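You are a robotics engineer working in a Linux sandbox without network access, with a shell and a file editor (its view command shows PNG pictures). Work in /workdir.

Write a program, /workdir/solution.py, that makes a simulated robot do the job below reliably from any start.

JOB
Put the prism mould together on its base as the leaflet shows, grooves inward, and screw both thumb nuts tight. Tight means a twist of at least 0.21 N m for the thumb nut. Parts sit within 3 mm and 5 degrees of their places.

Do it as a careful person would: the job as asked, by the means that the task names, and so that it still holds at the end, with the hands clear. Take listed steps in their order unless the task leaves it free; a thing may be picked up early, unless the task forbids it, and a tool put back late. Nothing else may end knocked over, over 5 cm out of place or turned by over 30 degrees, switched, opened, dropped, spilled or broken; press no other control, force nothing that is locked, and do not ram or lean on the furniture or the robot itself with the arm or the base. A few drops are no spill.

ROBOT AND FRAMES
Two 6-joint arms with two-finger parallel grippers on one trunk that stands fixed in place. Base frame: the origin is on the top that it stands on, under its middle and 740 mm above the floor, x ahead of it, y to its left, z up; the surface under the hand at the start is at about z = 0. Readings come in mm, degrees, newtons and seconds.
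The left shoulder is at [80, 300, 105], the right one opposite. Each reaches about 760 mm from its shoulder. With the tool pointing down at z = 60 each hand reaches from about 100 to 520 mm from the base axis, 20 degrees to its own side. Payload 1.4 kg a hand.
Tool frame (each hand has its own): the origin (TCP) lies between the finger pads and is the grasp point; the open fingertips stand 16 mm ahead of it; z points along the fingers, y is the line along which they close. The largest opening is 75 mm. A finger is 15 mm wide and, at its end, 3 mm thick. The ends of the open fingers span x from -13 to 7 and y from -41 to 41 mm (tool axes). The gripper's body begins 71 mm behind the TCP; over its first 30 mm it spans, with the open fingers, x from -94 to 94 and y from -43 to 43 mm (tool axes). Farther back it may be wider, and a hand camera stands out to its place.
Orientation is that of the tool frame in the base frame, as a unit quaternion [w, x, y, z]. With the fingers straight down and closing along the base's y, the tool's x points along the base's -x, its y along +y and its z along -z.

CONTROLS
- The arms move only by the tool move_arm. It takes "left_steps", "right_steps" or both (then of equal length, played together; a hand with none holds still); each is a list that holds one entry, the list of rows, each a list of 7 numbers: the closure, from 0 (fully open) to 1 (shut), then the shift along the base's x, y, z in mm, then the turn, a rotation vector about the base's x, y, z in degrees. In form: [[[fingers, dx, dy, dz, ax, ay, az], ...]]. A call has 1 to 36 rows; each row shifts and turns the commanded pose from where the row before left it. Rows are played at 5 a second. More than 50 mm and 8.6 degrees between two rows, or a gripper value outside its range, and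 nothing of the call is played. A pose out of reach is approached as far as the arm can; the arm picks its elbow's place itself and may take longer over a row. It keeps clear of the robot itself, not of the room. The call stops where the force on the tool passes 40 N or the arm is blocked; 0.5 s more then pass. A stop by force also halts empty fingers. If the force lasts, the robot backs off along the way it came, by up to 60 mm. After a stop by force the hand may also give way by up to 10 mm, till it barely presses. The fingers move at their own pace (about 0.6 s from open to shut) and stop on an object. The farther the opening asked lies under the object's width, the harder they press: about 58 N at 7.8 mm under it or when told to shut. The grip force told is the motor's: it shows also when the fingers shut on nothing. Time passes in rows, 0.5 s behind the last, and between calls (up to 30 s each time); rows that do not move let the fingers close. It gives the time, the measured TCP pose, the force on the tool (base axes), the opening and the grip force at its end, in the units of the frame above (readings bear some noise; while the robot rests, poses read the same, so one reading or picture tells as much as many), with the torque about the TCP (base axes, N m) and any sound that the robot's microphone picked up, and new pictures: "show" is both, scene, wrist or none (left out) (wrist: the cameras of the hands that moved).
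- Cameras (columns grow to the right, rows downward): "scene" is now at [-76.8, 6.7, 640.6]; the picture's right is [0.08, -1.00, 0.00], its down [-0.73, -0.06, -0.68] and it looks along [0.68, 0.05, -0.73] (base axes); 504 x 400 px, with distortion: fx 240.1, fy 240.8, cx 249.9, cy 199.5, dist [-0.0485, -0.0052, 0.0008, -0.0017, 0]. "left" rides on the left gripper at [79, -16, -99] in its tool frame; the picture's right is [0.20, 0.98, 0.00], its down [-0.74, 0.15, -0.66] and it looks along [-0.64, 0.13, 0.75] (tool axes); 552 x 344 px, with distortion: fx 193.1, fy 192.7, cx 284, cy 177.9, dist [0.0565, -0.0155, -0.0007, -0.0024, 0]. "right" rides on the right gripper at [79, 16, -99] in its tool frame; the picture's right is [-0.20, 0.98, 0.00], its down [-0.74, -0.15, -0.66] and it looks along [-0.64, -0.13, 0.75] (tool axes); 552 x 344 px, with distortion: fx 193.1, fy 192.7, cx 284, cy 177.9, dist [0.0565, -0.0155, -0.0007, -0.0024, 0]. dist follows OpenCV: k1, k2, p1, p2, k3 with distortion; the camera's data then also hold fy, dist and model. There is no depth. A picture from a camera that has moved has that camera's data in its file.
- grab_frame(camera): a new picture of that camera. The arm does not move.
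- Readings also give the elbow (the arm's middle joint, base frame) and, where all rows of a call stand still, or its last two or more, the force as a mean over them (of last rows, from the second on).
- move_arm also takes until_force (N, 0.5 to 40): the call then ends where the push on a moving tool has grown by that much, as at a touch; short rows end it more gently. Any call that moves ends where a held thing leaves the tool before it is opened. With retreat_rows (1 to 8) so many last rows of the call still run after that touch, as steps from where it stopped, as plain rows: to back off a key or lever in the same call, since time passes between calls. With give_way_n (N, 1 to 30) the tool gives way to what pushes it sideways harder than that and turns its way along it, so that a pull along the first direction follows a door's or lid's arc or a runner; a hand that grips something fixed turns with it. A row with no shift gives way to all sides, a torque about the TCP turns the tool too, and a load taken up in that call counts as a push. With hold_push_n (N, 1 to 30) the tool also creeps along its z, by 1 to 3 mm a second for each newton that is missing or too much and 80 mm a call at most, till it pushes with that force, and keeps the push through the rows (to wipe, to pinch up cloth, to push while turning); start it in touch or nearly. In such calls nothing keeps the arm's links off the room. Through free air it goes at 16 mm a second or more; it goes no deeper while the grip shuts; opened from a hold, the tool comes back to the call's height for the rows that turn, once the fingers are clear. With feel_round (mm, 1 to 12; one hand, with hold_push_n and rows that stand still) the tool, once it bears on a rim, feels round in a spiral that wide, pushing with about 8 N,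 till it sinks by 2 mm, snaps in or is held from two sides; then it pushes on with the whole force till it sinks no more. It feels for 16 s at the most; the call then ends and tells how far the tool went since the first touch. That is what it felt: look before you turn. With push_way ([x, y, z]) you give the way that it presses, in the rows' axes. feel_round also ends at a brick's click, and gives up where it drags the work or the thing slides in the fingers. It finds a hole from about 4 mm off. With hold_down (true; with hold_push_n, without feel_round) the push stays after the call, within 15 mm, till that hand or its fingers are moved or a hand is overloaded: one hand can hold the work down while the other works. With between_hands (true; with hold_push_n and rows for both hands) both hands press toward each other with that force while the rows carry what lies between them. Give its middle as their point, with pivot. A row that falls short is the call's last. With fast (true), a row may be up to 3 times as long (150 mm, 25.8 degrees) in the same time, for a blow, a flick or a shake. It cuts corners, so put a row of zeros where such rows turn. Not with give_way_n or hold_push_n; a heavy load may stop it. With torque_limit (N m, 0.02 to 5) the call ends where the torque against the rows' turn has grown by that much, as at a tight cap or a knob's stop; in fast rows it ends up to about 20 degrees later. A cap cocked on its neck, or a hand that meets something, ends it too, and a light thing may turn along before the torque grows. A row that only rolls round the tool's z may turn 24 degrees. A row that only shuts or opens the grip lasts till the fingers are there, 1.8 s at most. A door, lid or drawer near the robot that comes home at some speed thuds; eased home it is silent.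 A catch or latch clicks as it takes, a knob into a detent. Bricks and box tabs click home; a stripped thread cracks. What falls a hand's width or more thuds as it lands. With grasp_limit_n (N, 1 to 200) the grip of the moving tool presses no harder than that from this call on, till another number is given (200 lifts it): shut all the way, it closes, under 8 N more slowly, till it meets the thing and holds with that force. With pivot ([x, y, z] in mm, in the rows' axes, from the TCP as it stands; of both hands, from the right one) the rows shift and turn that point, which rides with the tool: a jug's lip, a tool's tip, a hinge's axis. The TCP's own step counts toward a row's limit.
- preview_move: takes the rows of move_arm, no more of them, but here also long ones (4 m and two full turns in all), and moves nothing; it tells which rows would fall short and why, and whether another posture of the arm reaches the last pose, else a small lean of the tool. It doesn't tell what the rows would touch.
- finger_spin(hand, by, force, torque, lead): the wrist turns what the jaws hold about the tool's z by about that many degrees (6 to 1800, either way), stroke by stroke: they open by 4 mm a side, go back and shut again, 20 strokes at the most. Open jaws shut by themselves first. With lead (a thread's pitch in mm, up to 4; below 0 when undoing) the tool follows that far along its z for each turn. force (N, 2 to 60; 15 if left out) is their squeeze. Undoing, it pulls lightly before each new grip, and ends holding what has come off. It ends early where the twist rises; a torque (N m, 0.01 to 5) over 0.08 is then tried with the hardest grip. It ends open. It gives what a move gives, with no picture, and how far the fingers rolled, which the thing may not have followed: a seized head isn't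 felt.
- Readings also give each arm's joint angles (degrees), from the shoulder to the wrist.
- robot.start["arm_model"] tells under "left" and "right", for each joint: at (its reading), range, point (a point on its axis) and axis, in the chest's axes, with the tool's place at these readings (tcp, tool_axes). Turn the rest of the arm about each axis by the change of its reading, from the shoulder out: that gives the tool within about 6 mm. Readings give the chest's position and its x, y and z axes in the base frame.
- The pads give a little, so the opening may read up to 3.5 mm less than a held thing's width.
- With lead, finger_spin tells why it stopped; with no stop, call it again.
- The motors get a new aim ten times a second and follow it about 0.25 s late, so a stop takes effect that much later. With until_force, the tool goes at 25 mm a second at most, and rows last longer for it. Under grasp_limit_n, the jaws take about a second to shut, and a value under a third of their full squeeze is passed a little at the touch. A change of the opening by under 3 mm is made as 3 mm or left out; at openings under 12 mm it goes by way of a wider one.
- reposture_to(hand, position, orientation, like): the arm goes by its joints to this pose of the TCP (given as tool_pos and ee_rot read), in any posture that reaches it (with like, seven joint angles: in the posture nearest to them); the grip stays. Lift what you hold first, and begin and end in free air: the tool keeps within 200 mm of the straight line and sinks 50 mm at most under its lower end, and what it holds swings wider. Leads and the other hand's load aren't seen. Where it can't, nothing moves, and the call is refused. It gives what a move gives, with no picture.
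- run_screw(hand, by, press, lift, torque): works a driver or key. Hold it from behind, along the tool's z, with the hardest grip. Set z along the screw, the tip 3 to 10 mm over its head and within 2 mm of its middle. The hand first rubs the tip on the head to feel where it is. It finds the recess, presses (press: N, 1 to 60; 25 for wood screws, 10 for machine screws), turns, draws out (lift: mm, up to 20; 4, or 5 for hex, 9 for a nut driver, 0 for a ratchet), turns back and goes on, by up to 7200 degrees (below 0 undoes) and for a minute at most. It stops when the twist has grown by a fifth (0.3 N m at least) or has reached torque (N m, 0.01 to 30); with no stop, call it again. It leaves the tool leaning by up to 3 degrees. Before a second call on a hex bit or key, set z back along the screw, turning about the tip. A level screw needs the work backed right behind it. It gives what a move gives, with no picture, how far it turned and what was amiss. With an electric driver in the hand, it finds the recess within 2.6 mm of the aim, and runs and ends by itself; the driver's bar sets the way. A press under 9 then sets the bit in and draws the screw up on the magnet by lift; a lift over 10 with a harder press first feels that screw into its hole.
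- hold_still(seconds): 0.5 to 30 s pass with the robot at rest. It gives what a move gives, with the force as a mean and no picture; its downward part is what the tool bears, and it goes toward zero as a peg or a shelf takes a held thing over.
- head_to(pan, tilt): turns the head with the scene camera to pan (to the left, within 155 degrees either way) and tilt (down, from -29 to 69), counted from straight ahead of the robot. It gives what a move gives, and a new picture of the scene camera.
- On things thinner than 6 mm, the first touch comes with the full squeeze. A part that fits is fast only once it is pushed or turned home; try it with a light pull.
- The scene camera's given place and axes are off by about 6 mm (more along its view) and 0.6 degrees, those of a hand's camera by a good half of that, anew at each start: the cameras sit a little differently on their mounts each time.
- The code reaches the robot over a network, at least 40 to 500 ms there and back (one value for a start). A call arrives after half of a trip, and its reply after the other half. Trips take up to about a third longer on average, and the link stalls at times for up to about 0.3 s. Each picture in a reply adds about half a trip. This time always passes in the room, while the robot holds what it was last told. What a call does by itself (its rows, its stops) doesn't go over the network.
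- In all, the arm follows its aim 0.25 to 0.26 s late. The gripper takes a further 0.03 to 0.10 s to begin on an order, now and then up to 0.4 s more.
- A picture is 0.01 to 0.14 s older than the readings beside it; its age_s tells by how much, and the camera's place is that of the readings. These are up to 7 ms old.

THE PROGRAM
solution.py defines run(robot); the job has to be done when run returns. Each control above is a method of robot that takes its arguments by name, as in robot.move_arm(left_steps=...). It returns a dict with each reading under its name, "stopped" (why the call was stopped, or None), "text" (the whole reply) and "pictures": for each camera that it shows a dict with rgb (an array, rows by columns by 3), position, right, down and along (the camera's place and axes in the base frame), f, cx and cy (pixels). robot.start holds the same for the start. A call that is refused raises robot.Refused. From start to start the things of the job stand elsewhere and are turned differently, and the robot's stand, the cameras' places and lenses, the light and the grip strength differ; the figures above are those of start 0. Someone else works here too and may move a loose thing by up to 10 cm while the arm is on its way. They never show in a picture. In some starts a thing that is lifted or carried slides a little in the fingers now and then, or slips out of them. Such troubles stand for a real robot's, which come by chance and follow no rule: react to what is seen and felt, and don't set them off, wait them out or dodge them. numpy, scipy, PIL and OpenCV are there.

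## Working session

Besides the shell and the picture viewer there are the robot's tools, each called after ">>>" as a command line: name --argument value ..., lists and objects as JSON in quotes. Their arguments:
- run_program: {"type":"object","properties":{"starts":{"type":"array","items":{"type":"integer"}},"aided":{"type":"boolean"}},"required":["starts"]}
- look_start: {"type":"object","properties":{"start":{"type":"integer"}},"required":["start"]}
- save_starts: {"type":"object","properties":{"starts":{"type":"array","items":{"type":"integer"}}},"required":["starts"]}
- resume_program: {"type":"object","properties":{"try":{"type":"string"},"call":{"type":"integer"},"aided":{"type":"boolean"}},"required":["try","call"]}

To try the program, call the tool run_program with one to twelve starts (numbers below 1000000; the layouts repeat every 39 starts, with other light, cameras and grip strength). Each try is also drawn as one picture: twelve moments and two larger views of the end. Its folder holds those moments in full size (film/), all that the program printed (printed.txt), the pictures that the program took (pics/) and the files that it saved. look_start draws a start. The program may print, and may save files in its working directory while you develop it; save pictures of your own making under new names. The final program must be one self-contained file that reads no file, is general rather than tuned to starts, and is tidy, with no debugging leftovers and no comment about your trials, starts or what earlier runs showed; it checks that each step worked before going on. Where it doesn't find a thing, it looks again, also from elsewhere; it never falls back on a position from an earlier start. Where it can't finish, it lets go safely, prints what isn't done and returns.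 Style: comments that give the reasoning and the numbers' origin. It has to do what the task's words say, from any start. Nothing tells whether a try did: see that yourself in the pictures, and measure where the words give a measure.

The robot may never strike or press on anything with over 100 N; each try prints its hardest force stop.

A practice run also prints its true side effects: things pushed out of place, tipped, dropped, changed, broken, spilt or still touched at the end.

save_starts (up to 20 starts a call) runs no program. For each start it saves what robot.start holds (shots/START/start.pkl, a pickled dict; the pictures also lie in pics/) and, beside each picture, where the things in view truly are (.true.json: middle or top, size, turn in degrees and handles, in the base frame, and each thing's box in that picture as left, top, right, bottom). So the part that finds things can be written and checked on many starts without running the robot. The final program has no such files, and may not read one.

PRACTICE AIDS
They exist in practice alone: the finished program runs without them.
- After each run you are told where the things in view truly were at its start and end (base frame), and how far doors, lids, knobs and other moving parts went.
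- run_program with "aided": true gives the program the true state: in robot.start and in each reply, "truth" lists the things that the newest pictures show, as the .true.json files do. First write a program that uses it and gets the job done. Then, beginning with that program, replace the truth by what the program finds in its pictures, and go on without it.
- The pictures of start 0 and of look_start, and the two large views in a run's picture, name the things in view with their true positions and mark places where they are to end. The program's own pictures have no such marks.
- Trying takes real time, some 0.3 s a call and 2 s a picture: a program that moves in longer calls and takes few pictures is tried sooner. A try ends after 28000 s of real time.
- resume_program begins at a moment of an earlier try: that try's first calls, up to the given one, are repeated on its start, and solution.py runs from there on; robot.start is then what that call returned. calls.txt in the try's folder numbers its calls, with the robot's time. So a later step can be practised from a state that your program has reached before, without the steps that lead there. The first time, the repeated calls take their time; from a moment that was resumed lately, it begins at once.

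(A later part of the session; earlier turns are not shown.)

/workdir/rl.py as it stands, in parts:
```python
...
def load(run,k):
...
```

```bash
cd /workdir; cp old/solution_final3.py solution.py; d=$(ls -d runs/*_start214 | tail -1); grep -v "^found\|face" $d/dev.txt | cut -c1-400; python - $d <<'E'
import json,glob,pickle,sys
d=sys.argv[1]
for f in sorted(glob.glob(f'{d}/pics/*_left.json')):
    j=json.load(open(f)); print(f.split('/')[-1],j['position'],j['along'],j['right'])
L=pickle.load(open(d+'/log.pkl','rb'))
for i,(k,kw,r) in enumerate(L[:16]):
    print(i+1,k,[(a[0],len(v[0])) for a,v in kw.items() if a.endswith('steps')],r.get('t'),r.get('left_joint angles'),r.get('stopped'))
E
```

```text
    [0 c7 t19 l] [-1.7 -4.7 -6.4  1.8 -3.7 -0.9] | b404:0.83 F104:0.86
    [1 c10 t31 r] [-5.9  2.  -3.5  1.6 -3.1  4. ] | b449:0.85 F104:0.88
choose left plate 0 0.8181916194103703 0.2512576573668755
choose right plate 13 1093.1198865101735 4.899295002093339
    [2 c13 t46 l] [ 0.  -1.  -0.8 -0.1 -0.2  0.1] | p207:0.78 w197:0.63 w178:0.67 w171:0.69 F104:0.82
    [3 c16 t51 l] [-0.4  1.1 -0.4 -0.3  0.   0. ] | p226:0.76 w112:0.66 w207:0.64 w153:0.70
    [4 c18 t55 l] [-0.4  0.6 -0.4 -0.2  0.1  0. ] | p237:0.76 w93:0.60 w178:0.74 w149:0.64
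  grasp miss [ 0.39  0.8  -0.31  0.14  0.09  0.35]
  closed 11.7 51.1
    [5 c21 t60 l] [-0.   0.  -0.1  0.  -0.   0. ] | P99:0.80 w113:0.65 w204:0.66 w164:0.71
  held [ 0.73 -0.01  0.35 -0.02  0.12 -0.15] [-0.5, 1.0, -7.2]
real s 64.71202182769775 cpu 12.449290587
000_left.json [319.8, 278.2, 214.8] [0.6361, 0.1236, -0.7616] [-0.2074, 0.9781, -0.0144]
009_left.json [197.9, 96.4, 233.2] [0.6329, 0.127, -0.7637] [-0.2002, 0.9798, -0.003]
019_left.json [223.1, 396.0, 183.7] [0.1068, -0.6913, -0.7146] [0.9718, 0.2248, -0.0723]
020_left.json [223.2, 396.0, 183.8] [0.1072, -0.6913, -0.7145] [0.9718, 0.2248, -0.0716]
023_left.json [224.0, 396.5, 157.7] [0.1088, -0.6853, -0.7201] [0.9725, 0.2235, -0.0657]
025_left.json [224.0, 395.0, 128.9] [0.1131, -0.68, -0.7245] [0.9743, 0.219, -0.0534]
029_left.json [222.9, 395.3, 155.6] [0.1145, -0.6783, -0.7258] [0.9742, 0.2197, -0.0516]
1 move_arm [('l', 4)] 1.9 [0.7, 25.3, 0.0, 73.8, 81.2, 89.1, 0.9] None
2 move_arm [('r', 3)] 3.2 [0.7, 25.3, 0.0, 73.8, 81.2, 89.1, 0.9] None
3 move_arm [('l', 13)] 6.5 [-45.0, -2.9, 0.0, 105.2, 78.0, 90.1, 0.1] None
4 move_arm [('r', 13)] 9.8 [-44.9, -2.9, 0.0, 105.2, 78.0, 90.1, 0.1] None
5 grab_frame [] None None None
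6 move_arm [('l', 20)] 17.8 [35.6, 11.1, 0.0, 90.6, 78.7, 89.1, 35.4] None
7 move_arm [('l', 1)] 18.7 [35.6, 11.1, 0.0, 90.6, 78.7, 89.4, 35.5] None
8 move_arm [('l', 20)] 25.1 [-45.3, -1.0, 0.0, 103.5, 79.6, 86.4, 0.7] None
9 move_arm [('r', 23)] 30.4 [-45.3, -1.0, 0.0, 103.5, 79.6, 86.4, 0.7] None
10 move_arm [('r', 1)] 31.3 [-45.3, -1.0, 0.0, 103.5, 79.6, 86.4, 0.7] None
11 move_arm [('r', 23)] 38.5 [-45.4, -1.0, 0.0, 103.4, 79.6, 86.4, 0.7] None
12 move_arm [('l', 27)] 44.6 [6.8, -17.5, 0.0, 126.9, 73.3, 85.7, -81.9] None
13 move_arm [('l', 1)] 45.5 [6.8, -17.5, 0.0, 126.9, 73.3, 85.7, -81.9] None
14 move_arm [('l', 1)] 48.3 [6.8, -17.5, 0.0, 126.9, 73.3, 85.7, -81.9] None
15 move_arm [('l', 5)] 50.1 [6.8, -16.4, 0.0, 132.3, 66.7, 86.2, -82.0] None
16 move_arm [('l', 1)] 51.0 [6.8, -16.4, 0.0, 132.3, 66.7, 86.2, -82.0] None
```

```bash
cd /workdir && cmp solution.py old/solution_final3.py && echo same && wc -l solution.py && ls runs | tail -20 && cat src/d_arm.py
```

```text
same
2013 solution.py
039_start128
039_start175
039_start96
039_start98
039_start99
041_start175
042_start109
042_start110
042_start111
042_start112
042_start113
042_start114
042_start115
042_start116
042_start117
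042_start118
042_start119
042_start214
043_start214
045_start214

# ---------------------------------------------------------------------------- the arms

JOINTS = [0, 1, 3, 4, 5, 6]     # the third of the seven joint readings is a dummy
SHOULDER, ELBOW, WRIST = 1, 2, 3        # pitch joints; the wrist's limit bounds the reach with fingers down
NO_LOAD = np.zeros(3), 0.0      # centre in tool axes, weight in newtons


class Arm:
    """One arm: where its tool truly is, and how to get it to a true pose in spite of its friction."""

    # Per joint, from comparing readings with pictures of the base.
    OFFSET = (0.8, 0.8, 1.2, 3.0, 3.0, 2.5)             # spread of the constant reading errors
    WANDER = np.array([0.05, 0.06, 0.08, 0.12, 0.12, 0.12])      # the part that changes with posture
    FLEX = np.array([0.47, 0.08, 0.02, 0.11, 0.08, 0.11])        # share of its lag that the reading doesn't show
    FRICTION = (0.55, 1.3, 1.1, 0.8, 0.85, 0.65)        # how far a moving joint trails its aim
    STICTION = np.array([0.15, 0.5, 0.4, 0.4, 0.25, 0.2])       # a shorter step may not break it loose
    COMPLIANCE = np.array([0.7, 0.7, 0.65, 7, 7.5, 7])  # degrees that it yields to a load of 1 N m

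    def __init__(self, robot, name, belief):
        self.robot, self.name, self.belief = robot, name, belief
        start = robot.start
        model, chest = start['arm_model'][name], np.array(start['chest position'])
        self.home, self.range = np.array(model['at'])[JOINTS], np.array(model['range'])[JOINTS]
        self.points, self.axes = np.array(model['point'])[JOINTS] + chest, np.array(model['axis'])[JOINTS]
        self.axes /= norm(self.axes, axis=1, keepdims=True)
        self.home_pose = pose(np.array(model['tcp']) + chest, turn(turn_vector(np.array(model['tool_axes']).T)))
        self.side = np.sign(self.points[0, 1])
        self.clockwise = np.sign(self.axes[5] @ self.home_pose[:3, 2])      # the sense of the last joint

        self.offset, self.shift = belief.add(self.OFFSET), belief.add((10, 10, 8))
        self.sag, self.flex = belief.add((0.4, 0.4, 0.4)), belief.add((0.05, 0.02, 0.02, 0.03, 0.03, 0.03))
        self.wander = belief.add(self.WANDER)

        self.reading = self.aim = self.read_joints(start)
        self.joints, self.lag = self.reading, np.zeros(6)
        self.opening, self.closure = start[name + '_grip_width'], 0.0
        self.held, self.load, self.idle_twist = None, NO_LOAD, 0.1
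        # A joint rests anywhere in a band about its aim. Its middle and half width are learnt on the way.
        self.band = np.c_[np.zeros(6), self.FRICTION]
        self.band_doubt = np.tile(np.diag([0.2 ** 2, 0.2 ** 2]), (6, 1, 1))

        mount = inv(self.read_pose(start)) @ camera_pose(start['pictures'][name])
        self.camera = Thing(belief, 'camera', mount, (3.3, 2.2, 3.3, 0.3, 0.3, 0.3), self)
        self.fingers = Thing(belief, 'fingers', np.eye(4), np.zeros(6), self, finger_shape(np.sign(mount[1, 3])))

    # ---- kinematics

    def forward(self, q):
        """Tool poses for a stack of joint angles, and their Jacobians at the tool."""
        q = np.atleast_2d(q)
        R, p = np.tile(np.eye(3), (len(q), 1, 1)), np.zeros((len(q), 3))
        points, axes = [], []
        for point, axis, angle in zip(self.points, self.axes, (q - self.home).T):
            points.append(R @ point + p)
            axes.append(R @ axis)
            R = R @ turn(np.outer(angle, axis))
            p = points[-1] - R @ point
        T = np.tile(np.eye(4), (len(q), 1, 1))
        T[:, :3, :3], T[:, :3, 3] = R @ self.home_pose[:3, :3], R @ self.home_pose[:3, 3] + p
        axes, levers = np.stack(axes, 2), T[:, :3, 3:] - np.stack(points, 2)
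        return T, np.concatenate([np.cross(axes, levers, axis=1) * RAD, axes], 1)

    def guess(self, goals):
        """Rough joint angles with the elbow up and the wrist not flipped, as the arm stands at the start."""
        wrist = goals[:, :3, 3] - 165 * goals[:, :3, 2] - self.points[0]     # the last two axes meet 165 mm behind the tool
        pan = np.arctan2(wrist[:, 1], wrist[:, 0]) / RAD
        rest = turn(np.outer(-pan, UP)) @ goals[:, :3, :3] @ self.home_pose[:3, :3].T
        q = np.tile(self.home, (len(goals), 1))
        q[:, 0] += pan * self.axes[0, 2]
        q[:, 3:] += Rotation.from_matrix(rest).as_euler('YXZ', degrees=True) * self.axes[(3, 4, 5), (1, 0, 2)]
        return q

    def inverse(self, goals, lean=False):
        """Joint angles for a stack of poses. With `lean`, the tool tilts where the wrist would hit its limit."""
        q = self.guess(goals)
        for _ in range(40):
            T, J = self.forward(q)
            error = np.c_[goals[:, :3, 3] - T[:, :3, 3], turn_vector(goals[:, :3, :3] @ T[:, :3, :3].transpose(0, 2, 1))]
            step = np.linalg.solve(J, error[..., None])[..., 0]
            if lean:
                way = np.linalg.solve(J, np.c_[np.zeros((len(q), 3)), J[:, 3:, WRIST]][..., None])[..., 0]
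                excess = q[:, WRIST] + step[:, WRIST] - self.limits()[WRIST, 1] - self.errors(self.belief.x, q)[:, WRIST] + 0.5
                step -= way * (np.maximum(excess, 0) / way[:, WRIST])[:, None]
            q += step * np.minimum(1, 15 / (np.abs(step).max(1, keepdims=True) + 1e-9))
            if np.abs(step).max() < 2e-3:
                break
        return q

    def limits(self):
        """The robot refuses aims within 2 degrees of a limit, and the aim runs ahead by the friction.

        The elbow stays bent by 30 degrees: nearer to straight, a millimetre of reach takes degrees of turn.
        """
        limits = self.range + (3.8, -3.8)
        limits[ELBOW, 0] = 30
        return limits

    def weight_levers(self, q):
        """Lever of the hand's weight about the three pitch joints, in units of 300 mm."""
        return self.forward(q)[1][:, 2, 1:4] / (300 * RAD)

    def errors(self, x, q):
        """True joint angles minus `joints`, for a stack of postures."""
        errors = np.tile(x[self.offset] + x[self.wander] + x[self.flex] * self.lag, (len(np.atleast_2d(q)), 1))
        errors[:, 1:4] += x[self.sag] * self.weight_levers(q)
        return errors

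    def frame(self, x):
        """The tool's true pose for state x, and how that moves with x (see Thing.frame)."""
        (T,), (J,) = self.forward(self.joints + self.errors(x, self.joints))
        T[:3, 3] += x[self.shift]
        J, G = twist_map(T[:3, 3]) @ J, np.zeros((6, len(x)))
        G[:, self.offset] = G[:, self.wander] = J
        G[:, self.flex], G[:, self.sag] = J * self.lag, J[:, 1:4] * self.weight_levers(self.joints)
        G[:3, self.shift] = np.eye(3)
        return T, G

    @property
    def pose(self):
        return self.frame(self.belief.x)[0]

    def joints_for(self, poses, lean=False):
        """The values of `joints` that put the tool truly at these poses."""
        x = self.belief.x
        q = self.inverse(pose(-x[self.shift]) @ np.array(poses), lean)
        q[:, 5] = (q[:, 5] + 180) % 360 - 180
        return q - self.errors(x, q)

    def poses_at(self, q):
        return pose(self.belief.x[self.shift]) @ self.forward(q + self.errors(self.belief.x, q))[0]

    def fold_gap(self, q):
        """For a stack of postures, the room between hand and upper arm.

        The robot keeps the camera about 68 mm, and the gripper's body 110 mm, from that link's middle line.
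        """
        pan, pitch = (turn(np.outer(q[:, j] - self.home[j], self.axes[j])) for j in (0, SHOULDER))
        shoulder = self.points[0] + pan @ (self.points[SHOULDER] - self.points[0])
        link, T, gaps = pan @ pitch @ (self.points[ELBOW] - self.points[SHOULDER]), self.forward(q)[0], []
        for point, least in ((self.camera.local[:3, 3], 68), ((0, 0, -85), 110)):
            away = T[:, :3, :3] @ point + T[:, :3, 3] - shoulder
            share = ((away * link).sum(1) / (link ** 2).sum(1)).clip(0, 1)
            gaps.append(norm(away - share[:, None] * link, axis=1) - least)
        return np.minimum(*gaps)

    def room(self, poses):
        """For each pose, about how many degrees the nearest joint has left to turn (negative: out of reach)."""
        q, limits = self.joints_for(poses), self.limits()
        room = np.c_[q - limits[:, 0], limits[:, 1] - q, self.fold_gap(q) / 3].min(1)
        return np.where(norm((self.poses_at(q) - poses)[:, :3, 3], axis=1) < 1, room, -99)

    # ---- readings

    def read_pose(self, reply):
        w, *xyz = reply[self.name + '_ee_rot']
        return pose(reply[self.name + '_tool_pos'], Rotation.from_quat([*xyz, w]).as_matrix())

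    def read_joints(self, reply):
        """Joint readings come in steps of 0.1 degrees, 0.7 mm at the tool; the pose reading refines them."""
        q = np.array(reply[self.name + '_joint angles'])[JOINTS]
        (T,), (J,) = self.forward(q)
        return q + np.linalg.solve(J.T @ J + np.eye(6), J.T @ step_between(T, self.read_pose(reply)))

    def take_in(self, reply):
        self.reply, self.opening = reply, reply[self.name + '_grip_width']
        self.reading = self.read_joints(reply)
        lag = self.reading - self.aim
        joints = self.reading + self.FLEX * lag
        keep = np.exp(-norm(joints - self.joints) / 50)
        jolt = np.hypot(0.01, 0.06 * np.minimum(np.abs(lag - self.lag), 1))
        self.belief.loosen(self.wander, np.hypot(self.WANDER * np.sqrt(1 - keep ** 2), jolt), keep)
        self.band_doubt += np.diag([0.02 ** 2 + (1 - keep) * 0.15 ** 2, 0.01 ** 2 + (1 - keep) * 0.07 ** 2])
        self.joints, self.lag = joints, lag

    def middle(self, q):
        """For a stack of postures, how far from them the aim must lie to carry the load and push no way."""
        T, J = self.forward(q)
        centre, weight = self.load
        lift = J[:, 2] / RAD + np.cross(J[:, 3:].transpose(0, 2, 1), (T[:, :3, :3] @ centre)[:, None])[..., 2]
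        return self.band[:, 0] + self.COMPLIANCE * weight * lift / 1000

    def learn_band(self, heading, shortfall):
        """A joint that has just moved freely has stopped at the trailing edge of its band."""
        for j in np.flatnonzero(heading):
            h, P = np.array([1, heading[j]]), self.band_doubt[j]
            gain = P @ h / (h @ P @ h + 0.13 ** 2)
            self.band[j] += gain * np.clip(shortfall[j], -0.7, 0.7)
            self.band_doubt[j] = P - np.outer(gain, h @ P)

    # ---- moving

    def send(self, aims, rest=1, **options):
        """Plays joint aims as rows of move_arm. Gives False if a torque limit or the arm's reach cut that short."""
        poses, rows = self.forward(np.array([self.aim, *aims]))[0], []
        for a, b in zip(poses, poses[1:]):
            step = step_between(a, b)
            n = int(max(norm(step[:3]) / 48, norm(step[3:]) / 8.3)) + 1      # a row may be 50 mm, 8.6 degrees
            rows += [[self.closure, *(step / n).tolist()]] * n
        rows += [[self.closure, 0, 0, 0, 0, 0, 0]] * rest
        for i in range(0, len(rows), 36):
            reply = self.robot.move_arm(**{self.name + '_steps': [rows[i:i + 36]]}, **options)
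            stop = reply['stopped']
            if stop or 'out of reach' in reply['text']:
                print('STOP', self.name, stop, reply[self.name + '_torque'], reply[self.name + '_joint angles'])
                self.find_aim(reply)
                if stop and not ('torque_limit' in options and 'torque' in stop):
                    raise Trouble(stop)
                return False
        self.aim = aims[-1] if len(aims) else self.aim
        self.take_in(reply)
        return True

    def find_aim(self, reply):
        """After a stop the robot's aim isn't known, so it is set anew to where the arm stands."""
        self.aim = (self.read_joints(reply) + self.band[:, 0]).clip(*(self.range + (2.5, -2.5)).T)
        T = self.forward(self.aim)[0][0]
        *xyz, w = Rotation.from_matrix(T[:3, :3]).as_quat().tolist()
        try:
            reply = self.robot.reposture_to(hand=self.name, position=T[:3, 3].tolist(), orientation=[w, *xyz],
                                            like=reply[self.name + '_joint angles'])
        except self.robot.Refused:      # the robot then aims at where it was stopped
            self.aim = self.read_joints(reply)
        self.take_in(reply)

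    def follow(self, path, free=True, **options):
        """Leads the joints along `path`, aiming ahead of each by its friction.

        A joint left at the edge of its band slips on later, so in `free` air the aim ends in the middle.
        """
        start = at = turned_at = self.joints
        heading, aims = np.zeros(6), []
        for q, middle in zip(path, self.middle(np.array(path))):
            way = np.where(np.abs(q - at) > 0.02, np.sign(q - at), 0)
            turned_at = np.where(way * heading < 0, at, turned_at)
            heading, at = np.where(way, way, heading), np.where(way, q, at)
            aims.append(at + middle + heading * self.band[:, 1])
        aims += [aims[-1]] + [at + middle] * free
        done = self.send(np.clip(aims, *(self.range + (2.2, -2.2)).T), rest=0, **options)
        if not done and norm((self.forward(at)[0] - self.forward(self.joints)[0])[0, :3, 3]) > 15:
            raise Trouble('a pose is out of reach')
        if done and free:
            moved = np.abs(at - turned_at) > np.where(turned_at == start, self.STICTION, 0.45)
            self.learn_band(heading * moved, at - self.joints)
        self.last = at - start, at - self.joints
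        return done

    def line(self, start, goal, speed):
        """Joint angles along a straight line between two true poses."""
        step = step_between(start, goal)
        return self.joints_for([nudge(start, step * u) for u in easing(max(norm(step[:3]), 4 * norm(step[3:])), speed)], True)

    def swing(self, start, goal, speed):
        """Joint angles between two true poses, each joint turning evenly, so none passes its limit."""
        a, b = self.joints_for([start, goal], True)
        return a + np.outer(easing(np.max(np.abs(b - a) * (6, 6, 6, 4, 4, 4)), speed), b - a)

    def move(self, goal, speed=100.0, free=True):
        return self.follow(self.line(self.pose, goal, speed), free)

    def inch(self, goal, point, reach, hover, tolerance):
        """A short move after which `sink` would take `point` (tool axes) exactly where `goal` puts it.

        Friction makes every joint that is set moving stop about 0.1 degrees off, so only those are
        moved that gain more than they risk. `reach` is how far the load sticks out from the point.
        Gives False, without moving, if that is so within `tolerance` at about `hover` above the goal.
        """
        wanted, J = self.joints_for([goal], True)[0] - self.joints, self.jacobian(point)
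        sideways = (J - np.outer(J[:, SHOULDER], J[2] / J[2, SHOULDER])) * np.c_[[1, 1, 0, 0.5, 0.5, 0.05 + reach * RAD]]
        best, lowest = np.zeros(6), norm(sideways @ wanted) ** 2
        if lowest > tolerance ** 2:
            lowest = np.inf
            for chosen in map(np.array, itertools.product((False, True), repeat=6)):
                if chosen.any() and not chosen[SHOULDER]:
                    step = np.zeros(6)
                    step[chosen] = np.linalg.lstsq(sideways[:, chosen], sideways @ wanted, rcond=None)[0]
                    cost = norm(sideways @ (wanted - step)) ** 2 + norm(sideways * chosen * np.hypot(0.1, 0.04 * step)) ** 2
                    if cost < lowest and step[WRIST] <= max(self.limits()[WRIST, 1] - self.joints[WRIST], 0):
                        best, lowest = step, cost
        too_low = hover - J[2] @ (best - wanted)
        if abs(too_low) > 2:
            best[SHOULDER] = too_low / J[2, SHOULDER]
        if best.any():
            # A step too short to break a joint loose gets a run-up.
            run_up = self.joints - np.sign(best) * 0.5 * (np.abs(best) < self.STICTION)
            self.follow([run_up] * (2 if (run_up != self.joints).any() else 0) + [self.joints + best / 2, self.joints + best])
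        return bool(best.any())

    def sink(self, point, depth):
        """Lowers `point` by the shoulder alone: however that joint sticks and slips, the way is the same."""
        step = np.eye(6)[SHOULDER] * -depth / self.jacobian(point)[2, SHOULDER]
        self.follow(self.joints + np.outer((0.25, 0.5, 0.75, 1), step), free=False)

    def twist(self):
        """The clockwise torque, in N m, that the hand is read to exert about the vertical."""
        return self.reply[self.name + '_torque'][2]

    def jacobian(self, point):
        (T,), (J,) = self.forward(self.joints)
        return np.vstack([J[:3] + np.cross(J[3:].T, T[:3, :3] @ point).T * RAD, J[3:]])

    def picture(self):
        """A picture from the hand's camera, with readings of the same moment."""
        reply = self.robot.move_arm(show='wrist', **{self.name + '_steps': [[[self.closure, 0, 0, 0, 0, 0, 0]]]})
        self.take_in(reply)
        return reply['pictures'][self.name]

    def relax(self):
        """Moves the aim to the middle of the band, so that the arm neither creeps nor pushes."""
        self.send(self.joints + self.middle(self.joints), rest=0)

    def set_opening(self, opening, **options):
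        self.closure = float(np.clip(1 - opening / FULL_OPENING, 0, 1))
        self.send([], rest=2, **options)


def camera_pose(picture):
    return pose(picture['position'], turn(turn_vector(np.c_[picture['right'], picture['down'], picture['along']])))


def easing(length, speed):
    """Shares of a way, one for each row of 0.2 s, that start and end gently."""
    n = int(np.ceil(length / (0.2 * speed) * 1.3 + 0.01))
    u = np.arange(1, n + 1) / n
    return u - 0.5 * np.sin(2 * np.pi * u) / (2 * np.pi)
```

```bash
cd /workdir && python -m py_compile solution.py && echo compiles; grep -nE "print\(|open\(|pickle|truth|imwrite|\.save|start [0-9]+|run [0-9]+|TODO|debug" solution.py; echo ---; grep -nE "^(import|from) " solution.py; echo ---; head -30 solution.py; echo ---; for d in runs/042_*; do echo "== $d"; tail -n 8 $d/printed.txt | cut -c1-200; done
```

```text
compiles
1975:                print('Trouble:', trouble)
1997:            print('Not done:', '; '.join(name for name, _ in steps))
2003:                print('Trouble:', trouble)
---
8:import itertools
9:from collections import namedtuple
10:from functools import partial
12:import cv2
13:import numpy as np
14:from scipy.optimize import linear_sum_assignment
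15:from scipy.spatial import ConvexHull
16:from scipy.spatial.transform import Rotation
---
"""Assembles the prism mould: end plates, walls, hopper, collars, thumb nuts (the leaflet's order).

The parts fit with about 1.5 mm of lead-in, while the arms' readings are off by several
millimetres and degrees. So one Kalman filter holds the errors of both arms and cameras and the
pose of every part, and each picture corrects it by matching the parts' edges. All moves are
planned in that corrected frame. Units are mm and degrees throughout.
"""
import itertools
from collections import namedtuple
from functools import partial

import cv2
import numpy as np
from scipy.optimize import linear_sum_assignment
from scipy.spatial import ConvexHull
from scipy.spatial.transform import Rotation

RAD = np.pi / 180
inv = np.linalg.inv
norm = np.linalg.norm


class Trouble(Exception):
    """A step has not worked; the message says what was seen or felt."""


# ---------------------------------------------------------------------------- rigid motions

def turn(vector):
    """Rotation matrix (or a stack of them) of a rotation vector in degrees."""
---
== runs/042_start109
== runs/042_start110
Trouble: stopped in row 6 (left hand): the held thing left the tool; the commanded pose is now the measured one
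== runs/042_start111
Trouble: stopped in row 6 (right hand): the held thing left the tool; the commanded pose is now the measured one
Trouble: stopped in row 6 (right hand): the held thing left the tool; the commanded pose is now the measured one
Trouble: stopped in row 5 (left hand): the held thing left the tool; the commanded pose is now the measured one
== runs/042_start112
== runs/042_start113
== runs/042_start114
== runs/042_start115
Trouble: the nut does not go in
Trouble: the nut is not where it was expected
== runs/042_start116
== runs/042_start117
Trouble: the collar is not where it was expected
== runs/042_start118
Trouble: stopped in row 6 (right hand): the held thing left the tool; the commanded pose is now the measured one
== runs/042_start119
== runs/042_start214
Trouble: the hand does not get round the plate
Trouble: the base is not where it was expected
Trouble: the plate does not go in
Trouble: stopped in row 4 (left hand): the force on the tool passed its limit at 44 N (the readings are from after the stop); the commanded pose is now the measured one
Trouble: the hand does not get round the supine plate
Trouble: no hand can take the plate
Trouble: no hand can take the plate
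Not done: put the plate at 1 in its place; put the plate at -1 in its place; put the wall at 75.0 in its place; put the wall at 25.0 in its place; put the wall at -25.0 in its place; put the wall at -
```

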